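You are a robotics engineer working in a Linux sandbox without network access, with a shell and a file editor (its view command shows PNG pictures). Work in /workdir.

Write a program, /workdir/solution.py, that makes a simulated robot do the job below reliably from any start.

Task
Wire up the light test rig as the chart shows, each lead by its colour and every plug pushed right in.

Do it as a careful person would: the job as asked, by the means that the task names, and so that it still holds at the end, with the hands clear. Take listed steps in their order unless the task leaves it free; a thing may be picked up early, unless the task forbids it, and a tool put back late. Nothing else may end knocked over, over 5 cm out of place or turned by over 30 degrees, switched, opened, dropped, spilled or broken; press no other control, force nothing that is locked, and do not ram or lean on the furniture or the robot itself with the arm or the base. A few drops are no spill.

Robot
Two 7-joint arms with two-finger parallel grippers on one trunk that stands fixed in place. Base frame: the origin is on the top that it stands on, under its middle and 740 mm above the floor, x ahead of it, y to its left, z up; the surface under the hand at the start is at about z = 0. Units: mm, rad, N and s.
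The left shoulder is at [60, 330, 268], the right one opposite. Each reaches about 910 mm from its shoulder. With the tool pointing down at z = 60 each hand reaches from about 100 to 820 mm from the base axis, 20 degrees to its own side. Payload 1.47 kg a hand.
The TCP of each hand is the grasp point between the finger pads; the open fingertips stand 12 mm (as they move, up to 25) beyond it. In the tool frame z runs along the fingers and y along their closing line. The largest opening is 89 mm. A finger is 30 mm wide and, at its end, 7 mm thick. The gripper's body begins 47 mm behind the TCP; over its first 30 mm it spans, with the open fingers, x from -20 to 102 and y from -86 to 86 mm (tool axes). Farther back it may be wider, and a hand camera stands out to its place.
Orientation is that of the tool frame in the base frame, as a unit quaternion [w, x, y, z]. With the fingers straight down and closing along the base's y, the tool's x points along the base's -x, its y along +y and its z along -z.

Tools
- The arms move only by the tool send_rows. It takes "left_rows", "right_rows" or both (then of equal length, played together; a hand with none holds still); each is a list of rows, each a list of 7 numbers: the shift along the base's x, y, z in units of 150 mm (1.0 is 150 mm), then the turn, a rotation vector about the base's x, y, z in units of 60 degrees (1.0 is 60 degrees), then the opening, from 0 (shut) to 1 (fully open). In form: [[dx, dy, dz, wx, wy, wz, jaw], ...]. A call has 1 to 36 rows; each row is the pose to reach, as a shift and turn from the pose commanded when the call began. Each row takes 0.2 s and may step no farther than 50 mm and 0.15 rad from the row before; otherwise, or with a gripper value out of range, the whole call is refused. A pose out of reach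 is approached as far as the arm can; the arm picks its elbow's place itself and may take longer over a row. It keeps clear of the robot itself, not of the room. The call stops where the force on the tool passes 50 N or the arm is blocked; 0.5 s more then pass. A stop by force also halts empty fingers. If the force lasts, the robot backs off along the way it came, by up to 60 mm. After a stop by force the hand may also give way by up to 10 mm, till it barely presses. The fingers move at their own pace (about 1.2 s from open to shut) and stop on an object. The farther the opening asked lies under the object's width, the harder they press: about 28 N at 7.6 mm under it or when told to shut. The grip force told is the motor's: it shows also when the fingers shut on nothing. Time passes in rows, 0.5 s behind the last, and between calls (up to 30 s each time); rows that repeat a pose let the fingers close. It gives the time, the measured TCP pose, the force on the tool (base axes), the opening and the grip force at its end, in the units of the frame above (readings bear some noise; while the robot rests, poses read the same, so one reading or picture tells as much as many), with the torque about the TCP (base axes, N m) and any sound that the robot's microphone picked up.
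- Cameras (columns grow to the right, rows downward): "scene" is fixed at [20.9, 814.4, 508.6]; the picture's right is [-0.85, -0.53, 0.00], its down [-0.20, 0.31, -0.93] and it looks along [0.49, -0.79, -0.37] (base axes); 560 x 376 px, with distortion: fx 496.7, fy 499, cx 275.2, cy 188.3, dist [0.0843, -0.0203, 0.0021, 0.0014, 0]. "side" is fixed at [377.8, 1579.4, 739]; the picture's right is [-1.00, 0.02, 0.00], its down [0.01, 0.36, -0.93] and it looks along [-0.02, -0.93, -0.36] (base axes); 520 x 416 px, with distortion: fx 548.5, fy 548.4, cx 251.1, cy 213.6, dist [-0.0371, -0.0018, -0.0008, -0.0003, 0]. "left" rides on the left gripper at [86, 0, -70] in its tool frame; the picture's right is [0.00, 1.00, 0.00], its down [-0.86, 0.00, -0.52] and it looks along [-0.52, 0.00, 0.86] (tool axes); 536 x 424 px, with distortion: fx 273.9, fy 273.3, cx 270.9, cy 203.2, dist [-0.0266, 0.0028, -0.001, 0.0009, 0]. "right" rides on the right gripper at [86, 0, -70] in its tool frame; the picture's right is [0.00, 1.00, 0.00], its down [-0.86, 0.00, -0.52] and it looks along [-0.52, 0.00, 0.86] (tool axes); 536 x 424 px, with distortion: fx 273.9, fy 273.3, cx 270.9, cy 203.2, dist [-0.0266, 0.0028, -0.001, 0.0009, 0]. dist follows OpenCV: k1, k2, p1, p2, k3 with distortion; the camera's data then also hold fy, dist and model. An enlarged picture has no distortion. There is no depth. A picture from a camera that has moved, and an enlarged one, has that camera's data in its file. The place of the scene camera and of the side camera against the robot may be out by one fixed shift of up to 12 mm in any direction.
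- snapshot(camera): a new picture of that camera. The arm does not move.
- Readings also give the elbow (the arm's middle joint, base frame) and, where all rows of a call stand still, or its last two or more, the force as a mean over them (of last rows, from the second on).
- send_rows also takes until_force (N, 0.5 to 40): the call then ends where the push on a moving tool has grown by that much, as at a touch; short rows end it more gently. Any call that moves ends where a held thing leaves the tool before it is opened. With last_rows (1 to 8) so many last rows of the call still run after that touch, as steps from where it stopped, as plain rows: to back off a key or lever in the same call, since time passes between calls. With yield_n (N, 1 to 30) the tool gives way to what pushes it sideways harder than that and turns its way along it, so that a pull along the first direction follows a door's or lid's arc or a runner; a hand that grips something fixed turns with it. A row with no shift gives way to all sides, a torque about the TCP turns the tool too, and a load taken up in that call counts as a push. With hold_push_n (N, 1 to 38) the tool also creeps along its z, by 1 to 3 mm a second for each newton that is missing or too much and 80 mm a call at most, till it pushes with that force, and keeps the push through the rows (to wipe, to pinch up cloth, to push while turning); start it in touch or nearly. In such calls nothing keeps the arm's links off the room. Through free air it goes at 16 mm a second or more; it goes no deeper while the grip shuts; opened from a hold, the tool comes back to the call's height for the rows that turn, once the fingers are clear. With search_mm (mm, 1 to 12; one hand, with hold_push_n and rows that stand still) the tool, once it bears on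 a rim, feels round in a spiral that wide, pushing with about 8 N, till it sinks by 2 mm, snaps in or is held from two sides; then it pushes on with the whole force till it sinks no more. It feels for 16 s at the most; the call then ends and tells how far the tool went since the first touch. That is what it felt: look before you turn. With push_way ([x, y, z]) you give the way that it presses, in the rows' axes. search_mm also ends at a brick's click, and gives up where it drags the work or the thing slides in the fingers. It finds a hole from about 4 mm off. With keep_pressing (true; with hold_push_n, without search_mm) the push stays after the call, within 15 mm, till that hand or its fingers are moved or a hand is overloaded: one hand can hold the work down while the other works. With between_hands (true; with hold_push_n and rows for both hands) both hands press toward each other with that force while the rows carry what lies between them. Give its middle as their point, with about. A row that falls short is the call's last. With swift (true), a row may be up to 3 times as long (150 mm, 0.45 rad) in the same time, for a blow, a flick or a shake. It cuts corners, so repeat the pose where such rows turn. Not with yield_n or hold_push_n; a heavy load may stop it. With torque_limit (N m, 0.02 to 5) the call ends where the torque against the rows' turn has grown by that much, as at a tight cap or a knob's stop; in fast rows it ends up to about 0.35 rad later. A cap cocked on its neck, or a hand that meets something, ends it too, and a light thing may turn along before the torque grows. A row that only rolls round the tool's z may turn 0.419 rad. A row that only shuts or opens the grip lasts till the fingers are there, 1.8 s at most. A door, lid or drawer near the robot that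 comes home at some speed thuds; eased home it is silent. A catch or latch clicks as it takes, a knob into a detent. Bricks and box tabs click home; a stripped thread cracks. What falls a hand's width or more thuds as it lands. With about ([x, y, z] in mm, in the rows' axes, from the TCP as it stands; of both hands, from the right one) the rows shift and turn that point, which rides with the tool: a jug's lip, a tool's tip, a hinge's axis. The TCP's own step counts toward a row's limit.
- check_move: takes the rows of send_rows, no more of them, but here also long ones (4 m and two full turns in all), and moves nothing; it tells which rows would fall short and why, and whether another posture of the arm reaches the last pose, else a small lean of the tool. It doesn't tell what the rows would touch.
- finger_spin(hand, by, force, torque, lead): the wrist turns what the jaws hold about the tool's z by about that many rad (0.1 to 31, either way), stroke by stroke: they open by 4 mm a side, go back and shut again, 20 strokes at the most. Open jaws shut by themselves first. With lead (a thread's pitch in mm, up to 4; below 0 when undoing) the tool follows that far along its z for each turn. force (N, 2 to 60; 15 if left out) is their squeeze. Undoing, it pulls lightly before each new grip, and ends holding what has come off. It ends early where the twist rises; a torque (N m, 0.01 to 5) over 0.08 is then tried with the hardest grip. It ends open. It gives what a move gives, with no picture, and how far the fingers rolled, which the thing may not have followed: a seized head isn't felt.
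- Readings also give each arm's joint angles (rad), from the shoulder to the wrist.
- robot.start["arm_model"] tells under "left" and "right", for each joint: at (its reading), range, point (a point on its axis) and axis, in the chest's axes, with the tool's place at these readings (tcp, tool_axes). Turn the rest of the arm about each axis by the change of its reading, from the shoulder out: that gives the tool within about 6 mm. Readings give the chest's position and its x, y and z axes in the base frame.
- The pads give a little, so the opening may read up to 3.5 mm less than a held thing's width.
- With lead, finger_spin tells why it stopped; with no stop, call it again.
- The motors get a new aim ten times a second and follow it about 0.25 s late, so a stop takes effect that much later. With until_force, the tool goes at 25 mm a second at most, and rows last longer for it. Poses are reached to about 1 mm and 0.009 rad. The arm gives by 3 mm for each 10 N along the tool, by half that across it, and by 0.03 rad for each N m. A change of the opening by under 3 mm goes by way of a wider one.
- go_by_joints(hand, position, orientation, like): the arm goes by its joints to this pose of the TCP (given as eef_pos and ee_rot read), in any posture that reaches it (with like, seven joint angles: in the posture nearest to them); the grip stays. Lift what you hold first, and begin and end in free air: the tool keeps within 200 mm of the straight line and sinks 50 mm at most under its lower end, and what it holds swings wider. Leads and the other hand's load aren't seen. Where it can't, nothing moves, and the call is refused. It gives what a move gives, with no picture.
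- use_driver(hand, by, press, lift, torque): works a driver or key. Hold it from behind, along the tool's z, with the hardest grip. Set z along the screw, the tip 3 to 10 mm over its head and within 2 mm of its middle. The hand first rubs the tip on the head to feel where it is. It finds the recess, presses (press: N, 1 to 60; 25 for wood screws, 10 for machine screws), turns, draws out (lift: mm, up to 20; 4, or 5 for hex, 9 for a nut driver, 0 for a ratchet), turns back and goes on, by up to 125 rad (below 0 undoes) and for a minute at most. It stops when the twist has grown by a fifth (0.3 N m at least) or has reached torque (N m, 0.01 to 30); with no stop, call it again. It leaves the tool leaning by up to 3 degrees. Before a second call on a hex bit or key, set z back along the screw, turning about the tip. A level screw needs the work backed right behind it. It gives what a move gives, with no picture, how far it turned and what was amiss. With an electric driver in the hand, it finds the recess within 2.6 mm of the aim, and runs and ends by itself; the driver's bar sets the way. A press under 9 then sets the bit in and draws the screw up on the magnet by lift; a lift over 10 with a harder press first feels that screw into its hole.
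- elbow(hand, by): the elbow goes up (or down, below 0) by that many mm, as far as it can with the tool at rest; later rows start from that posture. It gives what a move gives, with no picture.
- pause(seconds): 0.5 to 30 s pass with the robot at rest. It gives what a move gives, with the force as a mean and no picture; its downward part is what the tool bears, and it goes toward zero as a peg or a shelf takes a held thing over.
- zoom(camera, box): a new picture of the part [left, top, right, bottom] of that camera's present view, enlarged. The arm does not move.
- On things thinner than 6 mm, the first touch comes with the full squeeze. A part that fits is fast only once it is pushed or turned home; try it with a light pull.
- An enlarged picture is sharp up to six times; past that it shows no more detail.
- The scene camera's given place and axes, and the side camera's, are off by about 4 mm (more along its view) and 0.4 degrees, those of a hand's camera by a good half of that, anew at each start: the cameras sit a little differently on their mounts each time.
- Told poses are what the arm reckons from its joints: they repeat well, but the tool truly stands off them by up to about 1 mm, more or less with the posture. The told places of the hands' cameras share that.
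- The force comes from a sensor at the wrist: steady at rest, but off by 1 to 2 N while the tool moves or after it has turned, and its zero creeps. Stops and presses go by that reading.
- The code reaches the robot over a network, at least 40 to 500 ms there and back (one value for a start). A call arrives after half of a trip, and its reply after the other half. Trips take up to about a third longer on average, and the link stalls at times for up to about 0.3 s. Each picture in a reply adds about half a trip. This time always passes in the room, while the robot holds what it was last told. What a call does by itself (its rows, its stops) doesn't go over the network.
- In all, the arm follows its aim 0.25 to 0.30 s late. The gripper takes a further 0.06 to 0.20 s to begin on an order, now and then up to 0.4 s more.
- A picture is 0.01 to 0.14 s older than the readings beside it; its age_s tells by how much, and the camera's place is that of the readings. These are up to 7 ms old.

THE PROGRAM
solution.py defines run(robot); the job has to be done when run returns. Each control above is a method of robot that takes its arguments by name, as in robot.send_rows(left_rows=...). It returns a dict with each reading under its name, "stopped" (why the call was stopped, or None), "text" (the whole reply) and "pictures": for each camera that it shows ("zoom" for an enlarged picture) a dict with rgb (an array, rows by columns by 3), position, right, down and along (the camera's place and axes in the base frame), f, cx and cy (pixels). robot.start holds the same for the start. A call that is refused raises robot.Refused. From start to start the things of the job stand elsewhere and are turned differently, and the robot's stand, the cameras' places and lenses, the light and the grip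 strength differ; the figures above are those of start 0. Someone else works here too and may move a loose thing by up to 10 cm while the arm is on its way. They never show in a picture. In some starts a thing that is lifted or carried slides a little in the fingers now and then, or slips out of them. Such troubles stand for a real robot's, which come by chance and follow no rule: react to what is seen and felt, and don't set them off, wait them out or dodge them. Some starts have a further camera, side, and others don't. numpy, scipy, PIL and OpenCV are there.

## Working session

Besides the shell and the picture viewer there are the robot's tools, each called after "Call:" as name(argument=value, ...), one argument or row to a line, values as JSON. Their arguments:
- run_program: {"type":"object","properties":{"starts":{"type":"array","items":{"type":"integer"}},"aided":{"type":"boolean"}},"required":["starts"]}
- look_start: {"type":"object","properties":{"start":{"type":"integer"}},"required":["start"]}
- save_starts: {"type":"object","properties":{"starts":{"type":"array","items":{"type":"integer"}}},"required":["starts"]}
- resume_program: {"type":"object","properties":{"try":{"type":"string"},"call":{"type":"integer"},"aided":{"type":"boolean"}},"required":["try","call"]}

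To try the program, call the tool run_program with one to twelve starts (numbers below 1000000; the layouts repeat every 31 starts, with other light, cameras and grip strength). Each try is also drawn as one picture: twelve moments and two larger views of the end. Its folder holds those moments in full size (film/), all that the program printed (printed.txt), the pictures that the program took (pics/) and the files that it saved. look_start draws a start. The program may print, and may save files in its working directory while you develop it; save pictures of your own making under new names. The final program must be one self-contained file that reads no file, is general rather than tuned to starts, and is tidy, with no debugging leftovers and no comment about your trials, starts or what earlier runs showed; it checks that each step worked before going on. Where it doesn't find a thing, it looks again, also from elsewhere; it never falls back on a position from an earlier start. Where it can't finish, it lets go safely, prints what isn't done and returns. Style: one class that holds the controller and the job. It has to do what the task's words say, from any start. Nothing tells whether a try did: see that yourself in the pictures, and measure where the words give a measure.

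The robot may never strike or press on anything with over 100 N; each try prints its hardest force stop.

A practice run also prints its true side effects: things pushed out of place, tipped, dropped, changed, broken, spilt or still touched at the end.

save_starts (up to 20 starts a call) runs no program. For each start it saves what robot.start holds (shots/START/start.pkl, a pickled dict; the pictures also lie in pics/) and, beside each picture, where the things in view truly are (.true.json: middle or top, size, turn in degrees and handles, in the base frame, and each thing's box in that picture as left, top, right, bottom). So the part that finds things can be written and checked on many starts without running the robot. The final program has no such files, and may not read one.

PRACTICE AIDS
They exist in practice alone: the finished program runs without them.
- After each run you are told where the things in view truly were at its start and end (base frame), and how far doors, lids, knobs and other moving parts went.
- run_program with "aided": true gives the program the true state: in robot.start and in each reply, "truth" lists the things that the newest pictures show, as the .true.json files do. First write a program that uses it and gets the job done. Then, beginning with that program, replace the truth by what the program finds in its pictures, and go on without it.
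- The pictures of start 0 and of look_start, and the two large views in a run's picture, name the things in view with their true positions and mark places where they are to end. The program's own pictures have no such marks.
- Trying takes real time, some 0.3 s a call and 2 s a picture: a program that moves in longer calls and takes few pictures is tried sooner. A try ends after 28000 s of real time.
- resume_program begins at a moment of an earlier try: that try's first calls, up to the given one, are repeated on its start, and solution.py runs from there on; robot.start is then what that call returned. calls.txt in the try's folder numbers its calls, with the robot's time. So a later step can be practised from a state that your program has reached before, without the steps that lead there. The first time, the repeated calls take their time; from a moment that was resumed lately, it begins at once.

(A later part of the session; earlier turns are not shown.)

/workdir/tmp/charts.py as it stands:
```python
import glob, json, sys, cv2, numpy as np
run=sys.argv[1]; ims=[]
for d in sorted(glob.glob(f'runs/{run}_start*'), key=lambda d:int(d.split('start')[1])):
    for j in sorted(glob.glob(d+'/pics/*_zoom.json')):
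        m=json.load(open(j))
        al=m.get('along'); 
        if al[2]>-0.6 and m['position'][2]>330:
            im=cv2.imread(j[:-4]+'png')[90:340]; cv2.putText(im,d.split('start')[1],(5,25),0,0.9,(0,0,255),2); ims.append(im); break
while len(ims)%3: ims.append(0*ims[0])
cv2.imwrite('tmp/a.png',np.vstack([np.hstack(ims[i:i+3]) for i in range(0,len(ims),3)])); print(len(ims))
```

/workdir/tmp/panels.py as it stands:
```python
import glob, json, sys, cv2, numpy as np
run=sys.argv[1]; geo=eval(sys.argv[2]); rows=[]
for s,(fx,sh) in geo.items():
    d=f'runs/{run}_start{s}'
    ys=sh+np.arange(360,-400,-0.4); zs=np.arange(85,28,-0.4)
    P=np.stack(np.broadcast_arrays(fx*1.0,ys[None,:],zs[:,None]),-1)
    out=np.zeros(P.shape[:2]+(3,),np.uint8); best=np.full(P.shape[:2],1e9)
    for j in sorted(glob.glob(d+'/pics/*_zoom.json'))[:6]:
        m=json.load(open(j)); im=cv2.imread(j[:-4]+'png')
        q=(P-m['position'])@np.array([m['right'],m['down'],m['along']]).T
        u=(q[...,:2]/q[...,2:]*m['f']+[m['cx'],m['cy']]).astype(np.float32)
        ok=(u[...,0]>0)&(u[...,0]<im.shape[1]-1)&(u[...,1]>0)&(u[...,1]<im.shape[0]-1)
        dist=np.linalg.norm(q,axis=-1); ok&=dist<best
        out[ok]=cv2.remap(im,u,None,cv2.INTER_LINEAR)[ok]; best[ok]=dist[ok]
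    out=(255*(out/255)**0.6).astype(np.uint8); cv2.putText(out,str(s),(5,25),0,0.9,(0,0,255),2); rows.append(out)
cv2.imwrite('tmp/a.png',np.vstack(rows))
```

View /workdir/tmp/a.png

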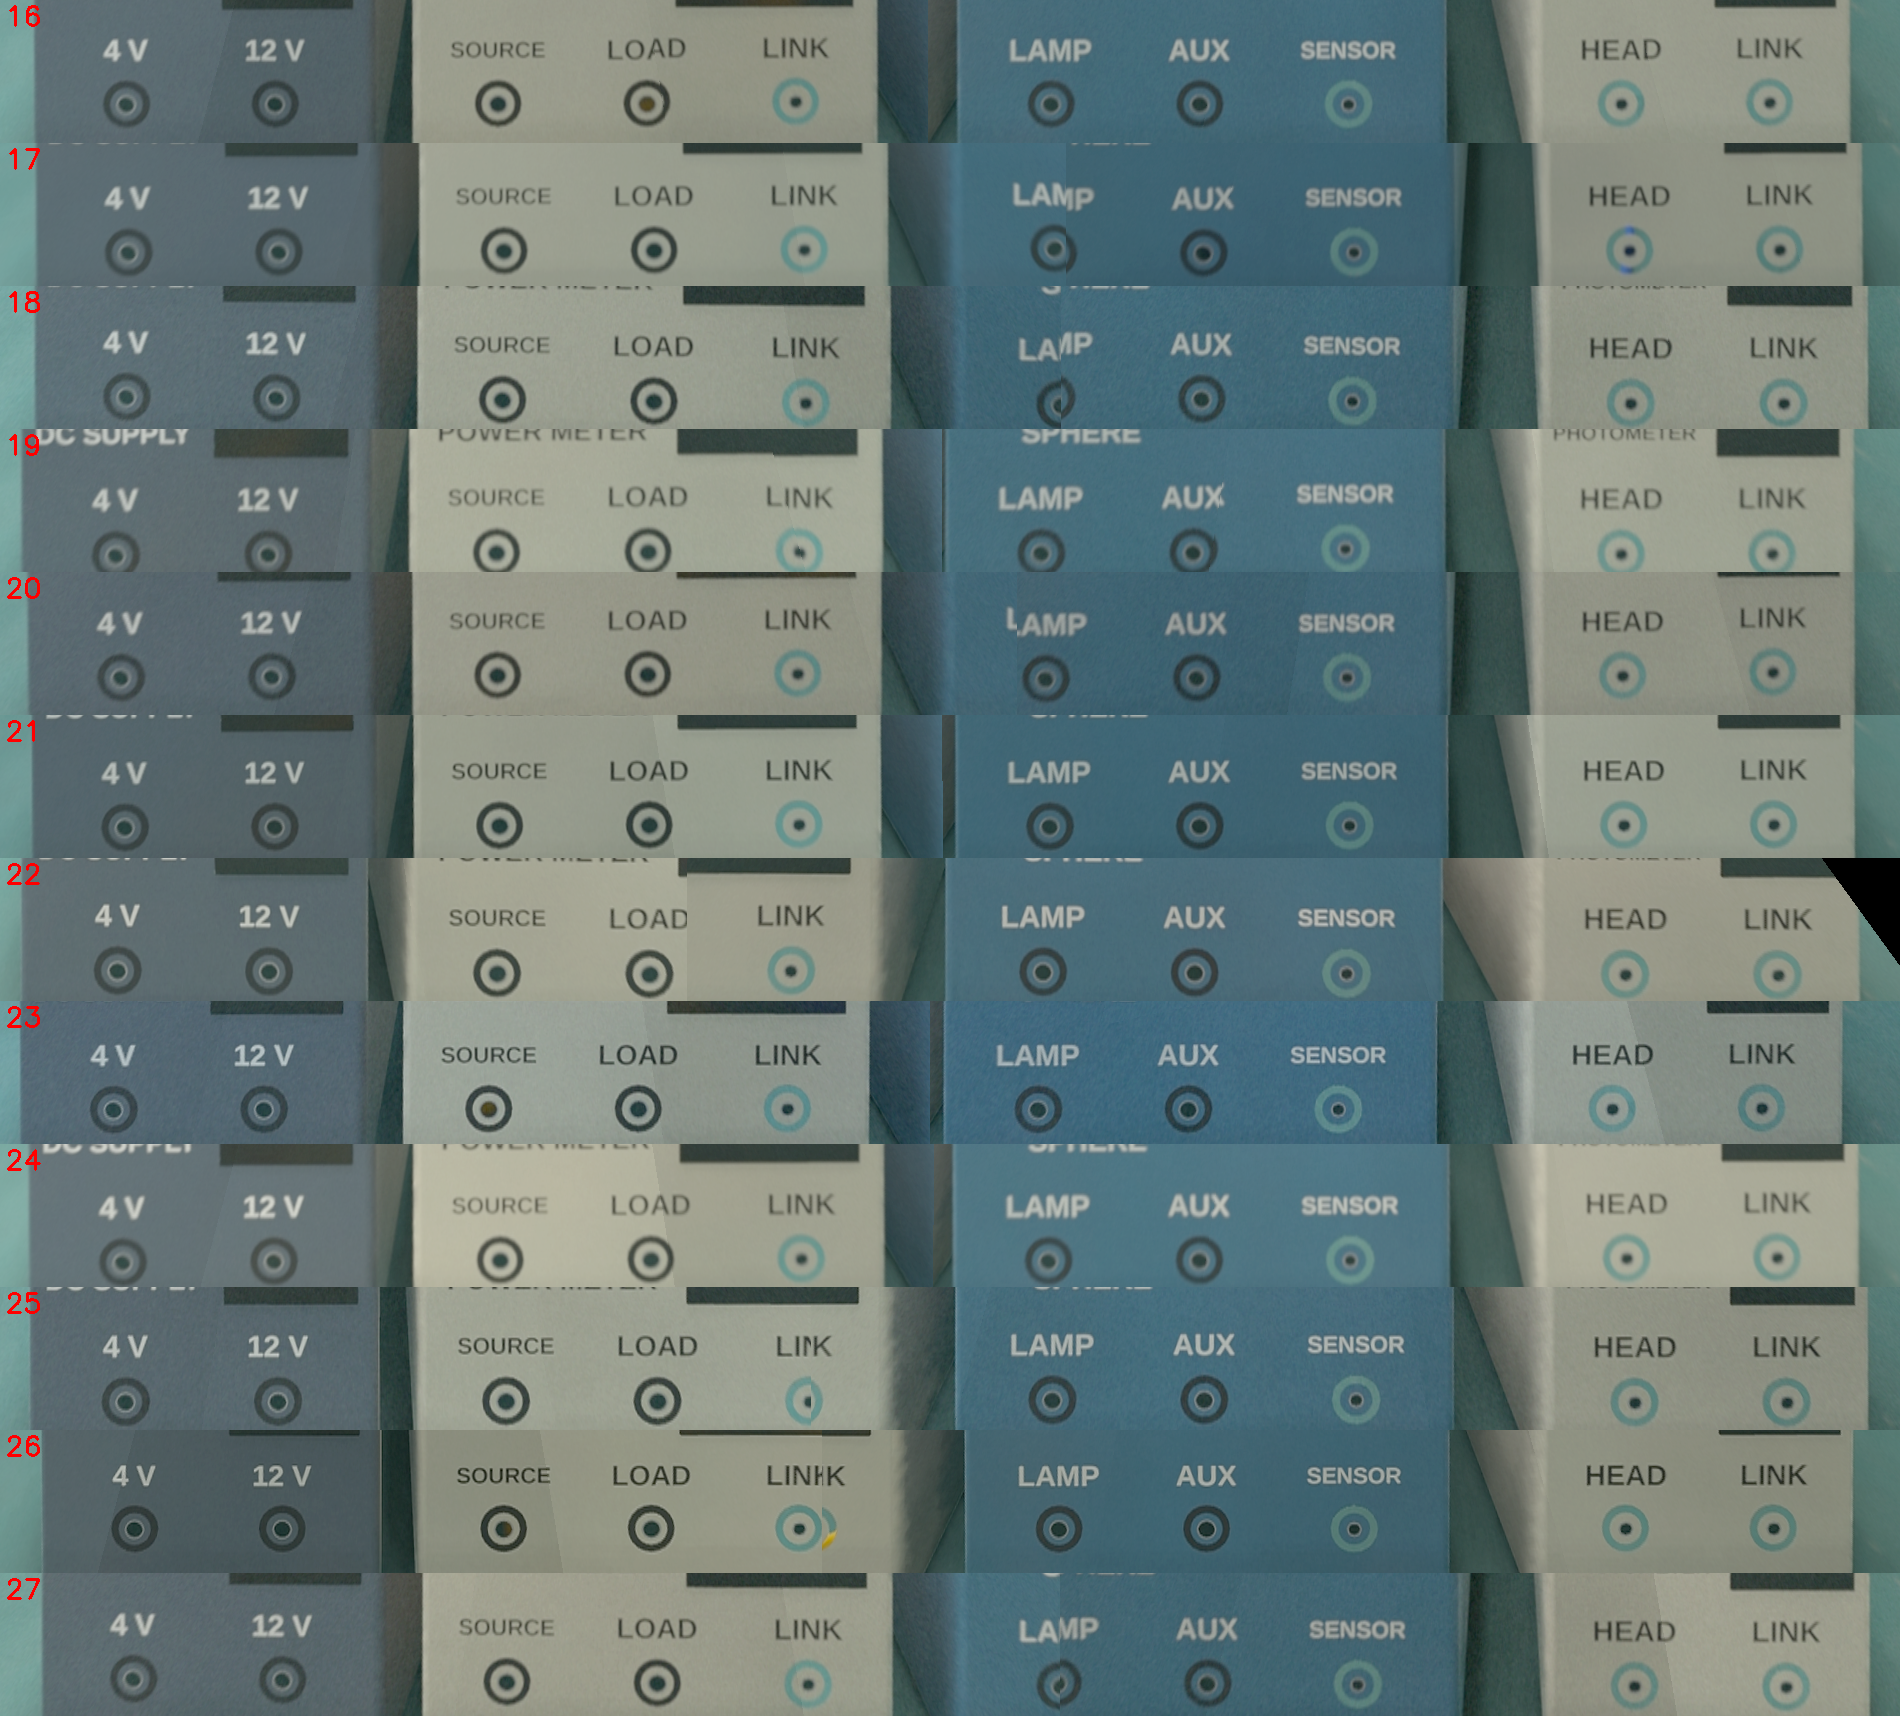

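Call:
run_program(
  starts=[28,29,30,514,516,518,521,522,523,519,520,510],
)

```text
start 28: the program ran to its end; ended at 762 s after 349 calls; force stops 0; side effects: none; picture: runs/033_start28/film.png
truly, at the start (base frame, mm): red lead middle [260.0, -161.0, 3.0]; red plug middle [184.0, -85.0, 7.0], turned -145.0 degrees; red plug middle [217.0, -63.0, 7.0], turned 34.0 degrees; yellow lead middle [361.0, 311.0, 3.0]; yellow plug middle [309.0, 226.0, 7.0], turned -34.0 degrees; yellow plug middle [342.0, 203.0, 7.0], turned -30.0 degrees; blue lead middle [294.0, -47.0, 3.0]; blue plug middle [306.0, 62.0, 7.0], turned 165.0 degrees; blue plug middle [344.0, 50.0, 7.0], turned -17.0 degrees; black lead middle [232.0, 313.0, 2.0]; black plug middle [176.0, 154.0, 7.0], turned -13.0 degrees; black plug middle [215.0, 145.0, 7.0], turned -13.0 degrees; cartridge fuse middle [323.0, 504.0, 19.0], turned -90.0 degrees
truly, at the end (base frame, mm): red lead middle [293.0, 286.0, 24.0]; red plug middle [390.0, 360.0, 42.0], turned -103.0 degrees; red plug middle [390.0, 210.0, 43.0], turned 98.0 degrees; yellow lead middle [311.0, 72.0, 23.0]; yellow plug middle [391.0, 150.0, 42.0], turned 80.0 degrees; yellow plug middle [391.0, -10.0, 42.0], turned 88.0 degrees; blue lead middle [290.0, -186.0, 22.0]; blue plug middle [393.0, -130.0, 42.0], turned -90.0 degrees; blue plug middle [393.0, -240.0, 42.0], turned -85.0 degrees; black lead middle [265.0, -105.0, 18.0]; black plug middle [393.0, -300.0, 42.0], turned 90.0 degrees; black plug middle [393.0, 90.0, 42.0], turned 89.0 degrees
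Setback: something is in the fingers' way beside the yellow plug.
Setback: something is in the fingers' way beside the yellow plug.

start 29: the program ran to its end; ended at 762 s after 344 calls; force stops 0; side effects: none; picture: runs/033_start29/film.png
truly, at the start (base frame, mm): red lead middle [172.0, -156.0, 3.0]; red plug middle [164.0, -49.0, 7.0], turned -7.0 degrees; red plug middle [204.0, -54.0, 7.0], turned -7.0 degrees; yellow lead middle [411.0, 210.0, 3.0]; yellow plug middle [363.0, 115.0, 7.0], turned -18.0 degrees; yellow plug middle [401.0, 103.0, 7.0], turned -17.0 degrees; blue lead middle [349.0, -214.0, 3.0]; blue plug middle [351.0, -105.0, 7.0], turned 170.0 degrees; blue plug middle [390.0, -113.0, 7.0], turned -12.0 degrees; black lead middle [237.0, 138.0, 2.0]; black plug middle [262.0, -28.0, 7.0], turned 15.0 degrees; black plug middle [300.0, -18.0, 7.0], turned 15.0 degrees
truly, at the end (base frame, mm): red lead middle [343.0, 237.0, 23.0]; red plug middle [441.0, 310.0, 42.0], turned 87.0 degrees; red plug middle [441.0, 160.0, 42.0], turned 95.0 degrees; yellow lead middle [358.0, 20.0, 26.0]; yellow plug middle [441.0, 100.0, 42.0], turned 91.0 degrees; yellow plug middle [441.0, -60.0, 42.0], turned 87.0 degrees; blue lead middle [340.0, -235.0, 22.0]; blue plug middle [443.0, -180.0, 42.0], turned -92.0 degrees; blue plug middle [443.0, -290.0, 42.0], turned 77.0 degrees; black lead middle [315.0, -156.0, 17.0]; black plug middle [443.0, -350.0, 42.0], turned 100.0 degrees; black plug middle [443.0, 40.0, 42.0], turned 91.0 degrees

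start 30: the program ran to its end; ended at 650 s after 307 calls; force stops 0; side effects: none; picture: runs/033_start30/film.png
truly, at the start (base frame, mm): red lead middle [237.0, -231.0, 3.0]; red plug middle [242.0, -124.0, 7.0], turned -14.0 degrees; red plug middle [281.0, -133.0, 7.0], turned -13.0 degrees; yellow lead middle [358.0, 156.0, 3.0]; yellow plug middle [340.0, 50.0, 7.0], turned 1.0 degrees; yellow plug middle [380.0, 51.0, 7.0], turned -169.0 degrees; blue lead middle [358.0, -312.0, 3.0]; blue plug middle [372.0, -204.0, 7.0], turned 164.0 degrees; blue plug middle [410.0, -216.0, 7.0], turned -18.0 degrees; black lead middle [220.0, 210.0, 2.0]; black plug middle [238.0, 43.0, 7.0], turned 13.0 degrees; black plug middle [277.0, 52.0, 7.0], turned 13.0 degrees
truly, at the end (base frame, mm): red lead middle [343.0, 185.0, 23.0]; red plug middle [441.0, 260.0, 42.0], turned -103.0 degrees; red plug middle [441.0, 110.0, 42.0], turned 90.0 degrees; yellow lead middle [345.0, -30.0, 21.0]; yellow plug middle [441.0, -110.0, 42.0], turned -86.0 degrees; yellow plug middle [441.0, 50.0, 42.0], turned 92.0 degrees; blue lead middle [350.0, -286.0, 22.0]; blue plug middle [443.0, -340.0, 42.0], turned -83.0 degrees; blue plug middle [443.0, -230.0, 42.0], turned -90.0 degrees; black lead middle [315.0, -206.0, 17.0]; black plug middle [443.0, -400.0, 42.0], turned 92.0 degrees; black plug middle [443.0, -10.0, 42.0], turned 83.0 degrees
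Setback: something is in the fingers' way beside the black plug.

start 514: the program ran to its end; ended at 755 s after 369 calls; force stops 0; side effects: none; picture: runs/033_start514/film.png
truly, at the start (base frame, mm): red lead middle [275.0, -223.0, 3.0]; red plug middle [248.0, -120.0, 7.0], turned -176.0 degrees; red plug middle [288.0, -117.0, 7.0], turned 4.0 degrees; yellow lead middle [271.0, 247.0, 4.0]; yellow plug middle [296.0, 140.0, 7.0], turned -158.0 degrees; yellow plug middle [330.0, 161.0, 7.0], turned -154.0 degrees; blue lead middle [314.0, -58.0, 3.0]; blue plug middle [312.0, 53.0, 7.0], turned 156.0 degrees; blue plug middle [348.0, 37.0, 7.0], turned -24.0 degrees; black lead middle [222.0, 208.0, 3.0]; black plug middle [195.0, 41.0, 7.0], turned -3.0 degrees; black plug middle [237.0, 41.0, 7.0], turned 179.0 degrees; cartridge fuse middle [373.0, 504.0, 19.0], turned -90.0 degrees; cartridge fuse middle [328.0, 504.0, 19.0], turned -90.0 degrees; red link plug middle [275.0, 508.0, 26.0], turned -90.0 degrees
truly, at the end (base frame, mm): red lead middle [344.0, 289.0, 23.0]; red plug middle [441.0, 360.0, 42.0], turned 89.0 degrees; red plug middle [441.0, 210.0, 42.0], turned -92.0 degrees; yellow lead middle [345.0, 71.0, 23.0]; yellow plug middle [441.0, -10.0, 42.0], turned -88.0 degrees; yellow plug middle [441.0, 150.0, 42.0], turned -83.0 degrees; blue lead middle [342.0, -199.0, 22.0]; blue plug middle [443.0, -130.0, 42.0], turned -90.0 degrees; blue plug middle [443.0, -240.0, 42.0], turned 64.0 degrees; black lead middle [338.0, -92.0, 18.0]; black plug middle [443.0, -300.0, 42.0], turned 91.0 degrees; black plug middle [443.0, 90.0, 42.0], turned 93.0 degrees
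Setback: the black plug is not where it was seen.
Setback: the black plug is not where it was seen.

start 516: the program ran to its end; ended at 1549 s after 685 calls; force stops 0; side effects: none; picture: runs/033_start516/film.png
truly, at the start (base frame, mm): red lead middle [244.0, -148.0, 5.0]; red plug middle [182.0, -62.0, 7.0], turned 23.0 degrees; red plug middle [219.0, -44.0, 7.0], turned 22.0 degrees; yellow lead middle [364.0, 158.0, 3.0]; yellow plug middle [304.0, 77.0, 7.0], turned -36.0 degrees; yellow plug middle [336.0, 54.0, 7.0], turned -36.0 degrees; blue lead middle [274.0, -136.0, 4.0]; blue plug middle [314.0, -36.0, 7.0], turned -41.0 degrees; blue plug middle [348.0, -55.0, 7.0], turned -33.0 degrees; black lead middle [312.0, 314.0, 2.0]; black plug middle [207.0, 182.0, 7.0], turned -32.0 degrees; black plug middle [241.0, 161.0, 7.0], turned -32.0 degrees; cartridge fuse middle [323.0, 504.0, 19.0], turned -90.0 degrees; cartridge fuse middle [278.0, 504.0, 19.0], turned -90.0 degrees; red link plug middle [225.0, 508.0, 26.0], turned -90.0 degrees
truly, at the end (base frame, mm): red lead middle [305.0, 286.0, 29.0]; red plug middle [391.0, 360.0, 42.0], turned -90.0 degrees; red plug middle [391.0, 210.0, 42.0], turned 90.0 degrees; yellow lead middle [314.0, 74.0, 21.0]; yellow plug middle [391.0, 150.0, 42.0], turned 105.0 degrees; yellow plug middle [391.0, -10.0, 42.0], turned 9.0 degrees; blue lead middle [303.0, -182.0, 36.0]; blue plug middle [393.0, -130.0, 42.0], turned 90.0 degrees; blue plug middle [393.0, -240.0, 42.0], turned 91.0 degrees; black lead middle [268.0, -109.0, 14.0]; black plug middle [393.0, -300.0, 42.0], turned -97.0 degrees; black plug middle [393.0, 90.0, 42.0], turned 101.0 degrees
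Setback: something is in the fingers' way beside the red lead.
Setback: something is in the fingers' way beside the red lead.
Setback: something is in the fingers' way beside the blue plug.
Setback: something is in the fingers' way beside the red lead.
Setback: something is in the fingers' way beside the red lead.
Setback: something is in the fingers' way beside the red lead.

start 518: the program ran to its end; ended at 683 s after 324 calls; force stops 0; side effects: none; picture: runs/033_start518/film.png
truly, at the start (base frame, mm): red lead middle [385.0, -205.0, 3.0]; red plug middle [328.0, -115.0, 7.0], turned -158.0 degrees; red plug middle [365.0, -100.0, 7.0], turned 21.0 degrees; yellow lead middle [255.0, 104.0, 4.0]; yellow plug middle [298.0, 9.0, 8.0], turned -98.0 degrees; yellow plug middle [338.0, 32.0, 7.0], turned -136.0 degrees; blue lead middle [385.0, -322.0, 3.0]; blue plug middle [319.0, -235.0, 7.0], turned -152.0 degrees; blue plug middle [354.0, -217.0, 7.0], turned 26.0 degrees; black lead middle [244.0, 9.0, 4.0]; black plug middle [209.0, -156.0, 7.0], turned -6.0 degrees; black plug middle [248.0, -159.0, 7.0], turned -6.0 degrees
truly, at the end (base frame, mm): red lead middle [343.0, 135.0, 23.0]; red plug middle [441.0, 210.0, 42.0], turned -94.0 degrees; red plug middle [441.0, 60.0, 42.0], turned 96.0 degrees; yellow lead middle [358.0, -80.0, 25.0]; yellow plug middle [441.0, 0.0, 42.0], turned -73.0 degrees; yellow plug middle [441.0, -160.0, 43.0], turned 77.0 degrees; blue lead middle [363.0, -345.0, 40.0]; blue plug middle [443.0, -280.0, 42.0], turned -79.0 degrees; blue plug middle [443.0, -390.0, 42.0], turned -93.0 degrees; black lead middle [316.0, -254.0, 16.0]; black plug middle [443.0, -450.0, 42.0],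 turned 79.0 degrees; black plug middle [443.0, -60.0, 42.0], turned 76.0 degrees
Setback: the fingers did not close on the yellow lead alone.
Setback: the fingers did not close on the yellow lead alone.

start 521: the program ran to its end; ended at 662 s after 331 calls; force stops 0; side effects: none; picture: runs/033_start521/film.png
truly, at the start (base frame, mm): red lead middle [265.0, -336.0, 3.0]; red plug middle [253.0, -227.0, 7.0], turned 3.0 degrees; red plug middle [305.0, -238.0, 11.0], turned 60.0 degrees; yellow lead middle [226.0, 152.0, 5.0]; yellow plug middle [270.0, 56.0, 7.0], turned -138.0 degrees; yellow plug middle [304.0, 77.0, 7.0], turned -134.0 degrees; blue lead middle [285.0, -219.0, 3.0]; blue plug middle [255.0, -113.0, 7.0], turned -175.0 degrees; blue plug middle [296.0, -110.0, 7.0], turned 4.0 degrees; black lead middle [263.0, 148.0, 3.0]; black plug middle [150.0, 25.0, 7.0], turned 146.0 degrees; black plug middle [182.0, -1.0, 7.0], turned -36.0 degrees
truly, at the end (base frame, mm): red lead middle [293.0, 186.0, 23.0]; red plug middle [391.0, 260.0, 42.0], turned -94.0 degrees; red plug middle [391.0, 110.0, 42.0], turned 89.0 degrees; yellow lead middle [294.0, -31.0, 26.0]; yellow plug middle [391.0, -110.0, 42.0], turned -88.0 degrees; yellow plug middle [391.0, 50.0, 42.0], turned 89.0 degrees; blue lead middle [290.0, -287.0, 23.0]; blue plug middle [393.0, -230.0, 42.0], turned -91.0 degrees; blue plug middle [393.0, -340.0, 42.0], turned -92.0 degrees; black lead middle [291.0, -218.0, 34.0]; black plug middle [393.0, -10.0, 42.0], turned -90.0 degrees; black plug middle [393.0, -400.0, 42.0], turned 90.0 degrees
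Setback: something is in the fingers' way beside the black lead.
Setback: the fingers did not close on the black lead alone.
Setback: something is in the fingers' way beside the black lead.

start 522: the program ran to its end; ended at 652 s after 305 calls; force stops 0; side effects: none; picture: runs/033_start522/film.png
truly, at the start (base frame, mm): red lead middle [103.0, -121.0, 3.0]; red plug middle [97.0, -14.0, 7.0], turned -9.0 degrees; red plug middle [136.0, -20.0, 7.0], turned -8.0 degrees; yellow lead middle [362.0, 28.0, 3.0]; yellow plug middle [310.0, -65.0, 7.0], turned -19.0 degrees; yellow plug middle [348.0, -78.0, 7.0], turned 171.0 degrees; blue lead middle [319.0, -279.0, 3.0]; blue plug middle [268.0, -182.0, 7.0], turned -161.0 degrees; blue plug middle [306.0, -170.0, 7.0], turned 17.0 degrees; black lead middle [275.0, 79.0, 2.0]; black plug middle [185.0, -63.0, 7.0], turned -26.0 degrees; black plug middle [221.0, -80.0, 7.0], turned -26.0 degrees; cartridge fuse middle [324.0, 404.0, 19.0], turned -90.0 degrees; cartridge fuse middle [279.0, 404.0, 19.0], turned -90.0 degrees
truly, at the end (base frame, mm): red lead middle [296.0, 174.0, 33.0]; red plug middle [391.0, 110.0, 43.0], turned -90.0 degrees; red plug middle [391.0, 260.0, 42.0], turned -89.0 degrees; yellow lead middle [326.0, -25.0, 31.0]; yellow plug middle [391.0, -110.0, 42.0], turned -70.0 degrees; yellow plug middle [391.0, 50.0, 42.0], turned 84.0 degrees; blue lead middle [295.0, -297.0, 36.0]; blue plug middle [393.0, -230.0, 42.0], turned -88.0 degrees; blue plug middle [393.0, -340.0, 42.0], turned -92.0 degrees; black lead middle [328.0, -173.0, 28.0]; black plug middle [393.0, -10.0, 43.0], turned -88.0 degrees; black plug middle [393.0, -400.0, 42.0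], turned -83.0 degrees

start 523: the program ran to its end; ended at 650 s after 337 calls; force stops 0; side effects: none; picture: runs/033_start523/film.png
truly, at the start (base frame, mm): red lead middle [285.0, -141.0, 3.0]; red plug middle [230.0, -49.0, 7.0], turned -159.0 degrees; red plug middle [268.0, -35.0, 7.0], turned 20.0 degrees; yellow lead middle [306.0, 259.0, 4.0]; yellow plug middle [314.0, 151.0, 8.0], turned -69.0 degrees; yellow plug middle [358.0, 166.0, 7.0], turned -162.0 degrees; blue lead middle [366.0, -215.0, 3.0]; blue plug middle [322.0, -115.0, 7.0], turned -165.0 degrees; blue plug middle [361.0, -106.0, 7.0], turned 13.0 degrees; black lead middle [324.0, 300.0, 4.0]; black plug middle [231.0, 158.0, 7.0], turned 153.0 degrees; black plug middle [268.0, 143.0, 7.0], turned -24.0 degrees; cartridge fuse middle [374.0, 504.0, 19.0], turned -90.0 degrees; cartridge fuse middle [329.0, 504.0, 19.0], turned -90.0 degrees; red link plug middle [275.0, 508.0, 26.0], turned -90.0 degrees; red link plug middle [225.0, 508.0, 26.0], turned -90.0 degrees
truly, at the end (base frame, mm): red lead middle [343.0, 287.0, 24.0]; red plug middle [441.0, 360.0, 42.0], turned -87.0 degrees; red plug middle [441.0, 210.0, 42.0], turned 92.0 degrees; yellow lead middle [346.0, 76.0, 23.0]; yellow plug middle [441.0, -10.0, 42.0], turned -90.0 degrees; yellow plug middle [441.0, 150.0, 42.0], turned -90.0 degrees; blue lead middle [343.0, -196.0, 32.0]; blue plug middle [443.0, -130.0, 42.0], turned -89.0 degrees; blue plug middle [443.0, -240.0, 42.0], turned 89.0 degrees; black lead middle [359.0, -89.0, 24.0]; black plug middle [443.0, 90.0, 42.0], turned -87.0 degrees; black plug middle [443.0, -300.0, 42.0], turned -88.0 degrees
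Setback: something is in the fingers' way beside the yellow plug.

start 519: the program ran to its end; ended at 689 s after 320 calls; force stops 0; side effects: none; picture: runs/033_start519/film.png
truly, at the start (base frame, mm): red lead middle [202.0, -268.0, 3.0]; red plug middle [245.0, -170.0, 7.0], turned -35.0 degrees; red plug middle [278.0, -193.0, 7.0], turned -35.0 degrees; yellow lead middle [400.0, 165.0, 3.0]; yellow plug middle [365.0, 64.0, 7.0], turned -9.0 degrees; yellow plug middle [404.0, 58.0, 7.0], turned -179.0 degrees; blue lead middle [376.0, -126.0, 3.0]; blue plug middle [358.0, -18.0, 7.0], turned -180.0 degrees; blue plug middle [398.0, -19.0, 7.0], turned -2.0 degrees; black lead middle [246.0, 273.0, 2.0]; black plug middle [263.0, 106.0, 7.0], turned 12.0 degrees; black plug middle [302.0, 115.0, 7.0], turned 12.0 degrees; cartridge fuse middle [373.0, 454.0, 19.0], turned -90.0 degrees; cartridge fuse middle [328.0, 454.0, 19.0], turned -90.0 degrees; red link plug middle [275.0, 458.0, 26.0], turned -90.0 degrees; red link plug middle [225.0, 458.0, 26.0], turned -90.0 degrees
truly, at the end (base frame, mm): red lead middle [343.0, 236.0, 23.0]; red plug middle [441.0, 310.0, 42.0], turned -88.0 degrees; red plug middle [441.0, 160.0, 42.0], turned 93.0 degrees; yellow lead middle [358.0, 21.0, 25.0]; yellow plug middle [441.0, 100.0, 43.0], turned 70.0 degrees; yellow plug middle [441.0, -60.0, 43.0], turned 82.0 degrees; blue lead middle [343.0, -228.0, 28.0]; blue plug middle [443.0, -290.0, 42.0], turned -80.0 degrees; blue plug middle [443.0, -180.0, 42.0], turned 90.0 degrees; black lead middle [316.0, -156.0, 15.0]; black plug middle [443.0, -350.0, 42.0], turned 98.0 degrees; black plug middle [443.0, 40.0,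 42.0], turned 87.0 degrees
Setback: something is in the fingers' way beside the red plug.

start 520: the program ran to its end; ended at 765 s after 363 calls; force stops 0; side effects: none; picture: runs/033_start520/film.png
truly, at the start (base frame, mm): red lead middle [293.0, -262.0, 3.0]; red plug middle [236.0, -171.0, 7.0], turned 20.0 degrees; red plug middle [274.0, -156.0, 7.0], turned 21.0 degrees; yellow lead middle [404.0, 212.0, 3.0]; yellow plug middle [357.0, 118.0, 7.0], turned -20.0 degrees; yellow plug middle [395.0, 105.0, 7.0], turned -19.0 degrees; blue lead middle [364.0, -193.0, 3.0]; blue plug middle [318.0, -94.0, 7.0], turned -164.0 degrees; blue plug middle [357.0, -84.0, 7.0], turned 14.0 degrees; black lead middle [332.0, 184.0, 2.0]; black plug middle [270.0, 27.0, 7.0], turned -15.0 degrees; black plug middle [309.0, 17.0, 7.0], turned -15.0 degrees; red link plug middle [275.0, 458.0, 26.0], turned -90.0 degrees; cartridge fuse middle [374.0, 454.0, 19.0], turned -90.0 degrees; cartridge fuse middle [329.0, 454.0, 19.0], turned -90.0 degrees; red link plug middle [225.0, 458.0, 26.0], turned -90.0 degrees
truly, at the end (base frame, mm): red lead middle [343.0, 235.0, 23.0]; red plug middle [441.0, 310.0, 42.0], turned -96.0 degrees; red plug middle [441.0, 160.0, 42.0], turned 93.0 degrees; yellow lead middle [365.0, 17.0, 19.0]; yellow plug middle [441.0, 100.0, 42.0], turned 98.0 degrees; yellow plug middle [441.0, -60.0, 42.0], turned 91.0 degrees; blue lead middle [340.0, -236.0, 23.0]; blue plug middle [443.0, -180.0, 42.0], turned -92.0 degrees; blue plug middle [443.0, -290.0, 42.0], turned -97.0 degrees; black lead middle [386.0, -118.0, 29.0]; black plug middle [443.0, 40.0, 42.0], turned 88.0 degrees; black plug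 middle [443.0, -350.0, 42.0], turned -90.0 degrees

start 510: the program ran to its end; ended at 796 s after 348 calls; force stops 0; side effects: none; picture: runs/033_start510/film.png
truly, at the start (base frame, mm): red lead middle [126.0, -55.0, 3.0]; red plug middle [168.0, 44.0, 7.0], turned -35.0 degrees; red plug middle [201.0, 21.0, 7.0], turned -34.0 degrees; yellow lead middle [367.0, 236.0, 3.0]; yellow plug middle [360.0, 131.0, 7.0], turned 6.0 degrees; yellow plug middle [400.0, 133.0, 7.0], turned -179.0 degrees; blue lead middle [422.0, -135.0, 3.0]; blue plug middle [397.0, -37.0, 7.0], turned -159.0 degrees; blue plug middle [434.0, -23.0, 7.0], turned 21.0 degrees; black lead middle [340.0, 331.0, 3.0]; black plug middle [247.0, 188.0, 7.0], turned -27.0 degrees; black plug middle [283.0, 176.0, 7.0], turned 162.0 degrees; cartridge fuse middle [374.0, 554.0, 19.0], turned -90.0 degrees; cartridge fuse middle [329.0, 554.0, 19.0], turned -90.0 degrees; red link plug middle [275.0, 558.0, 26.0], turned -90.0 degrees; red link plug middle [225.0, 558.0, 26.0], turned -90.0 degrees
truly, at the end (base frame, mm): red lead middle [343.0, 336.0, 23.0]; red plug middle [441.0, 410.0, 42.0], turned -90.0 degrees; red plug middle [441.0, 260.0, 42.0], turned 93.0 degrees; yellow lead middle [358.0, 121.0, 24.0]; yellow plug middle [441.0, 200.0, 42.0], turned 62.0 degrees; yellow plug middle [441.0, 40.0, 42.0], turned 88.0 degrees; blue lead middle [353.0, -138.0, 20.0]; blue plug middle [443.0, -190.0, 42.0], turned 89.0 degrees; blue plug middle [443.0, -80.0, 42.0], turned -94.0 degrees; black lead middle [363.0, -58.0, 19.0]; black plug middle [443.0, -250.0, 42.0], turned 90.0 degrees; black plug middle [443.0, 140.0, 42.0], turned 90.0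 degrees
Setback: something is in the fingers' way beside the black plug.
Setback: something is in the fingers' way beside the black plug.
Setback: something is in the fingers' way beside the black plug.
Setback: something is in the fingers' way beside the black plug.
```

```bash
cd /workdir && python3 tmp/charts.py 033 && cp tmp/a.png tmp/b.png && python3 tmp/panels.py 033 "{28:(405,50),29:(455,0),30:(455,-50)}" && python3 - <<'E'
import cv2, numpy as np
a=cv2.imread('/workdir/tmp/a.png'); b=cv2.imread('/workdir/tmp/b.png')
a=cv2.resize(a,(b.shape[1],int(a.shape[0]*b.shape[1]/a.shape[1])))
cv2.imwrite('/workdir/tmp/c.png',cv2.resize(np.vstack([b,a]),None,fx=0.8,fy=0.8,interpolation=cv2.INTER_AREA))
E
cat runs/03[23]_*/printed.txt | sed 's/red\|yellow\|blue\|black/X/' | sort | uniq -c; for f in runs/03[23]_*/printed.txt; do grep -c Setback $f; done | grep -vc '^0'; cmp solution.py runs/033_start516/solution.py && cmp solution.py runs/032_start16/solution.py && echo same
```

```text
12
     14 Setback: something is in the fingers' way beside the X lead.
     17 Setback: something is in the fingers' way beside the X plug.
      4 Setback: the X plug is not where it was seen.
      6 Setback: the fingers did not close on the X lead alone.
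16
same
```

View /workdir/tmp/c.png

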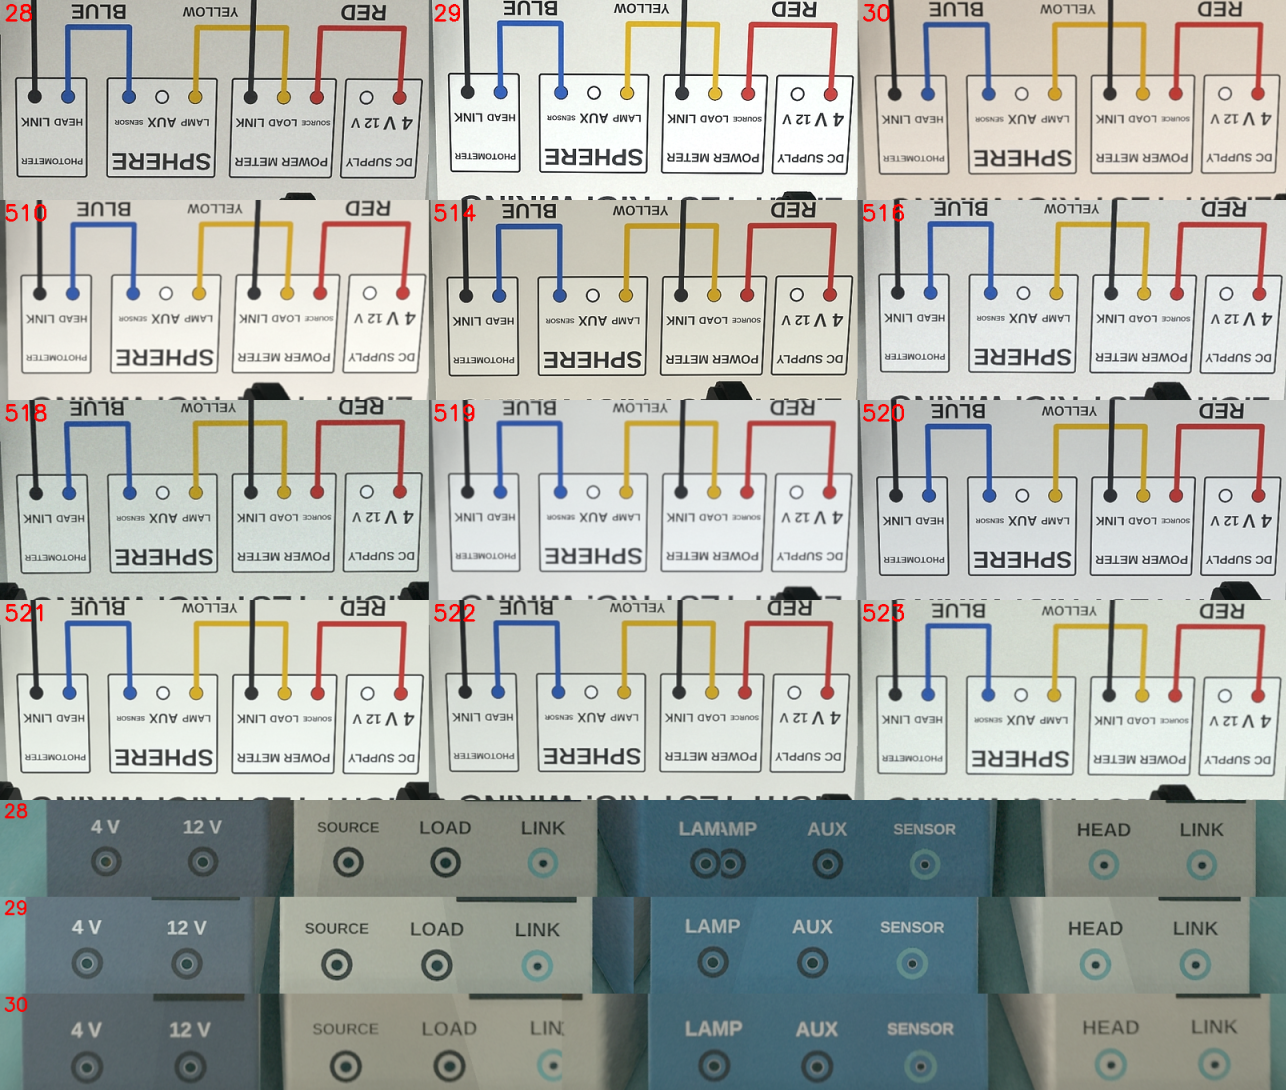

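View /workdir/runs/033_start516/film.png

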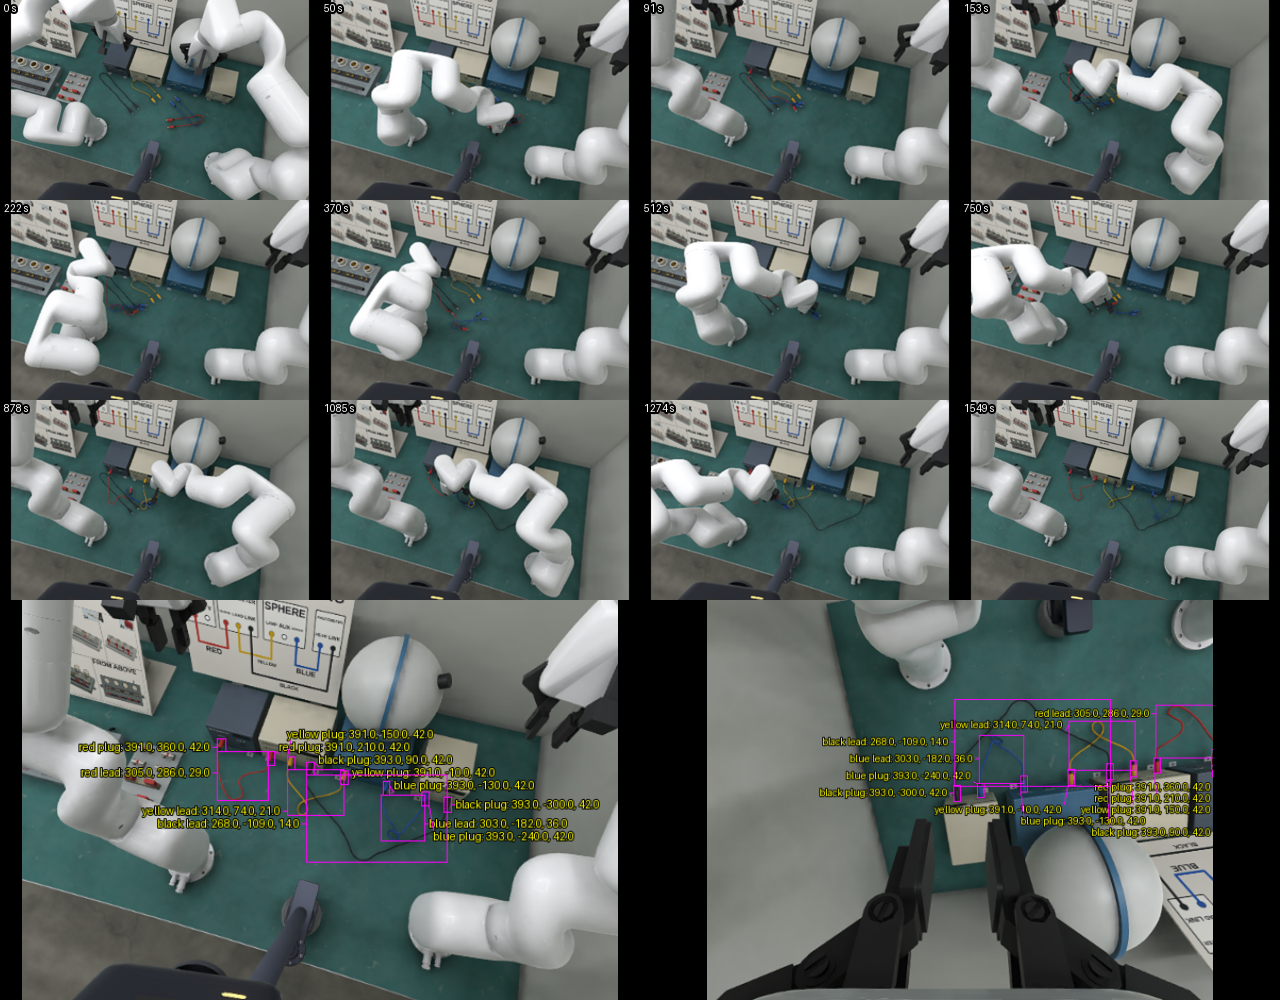

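```bash
cd /workdir && python3 dev/lint.py solution.py; python3 - <<'E'
import ast,re
src=open('/workdir/solution.py').read(); t=ast.parse(src)
print('classes',[n.name for n in t.body if isinstance(n,ast.ClassDef)],'functions',[n.name for n in t.body if isinstance(n,ast.FunctionDef)])
print('file access / aids:',re.findall(r'\bopen\(|imread|imwrite|pickle|truth|np\.load|sleep|\.note\(',src))
print('prints:',[l.strip()[:70] for l in src.split('\n') if 'print(' in l])
E
cmp solution.py runs/033_start510/solution.py && echo "solution.py is the file that was tried"
```

```text
classes ['WiringJob'] functions ['run']
file access / aids: []
prints: ['print(f"Setback: {setback}.")', 'print("Not done: no lead is plugged in, as the sockets and the chart c', 'print(f"Not done: the {socket.colour} plug is not in socket {socket.nu']
solution.py is the file that was tried
```

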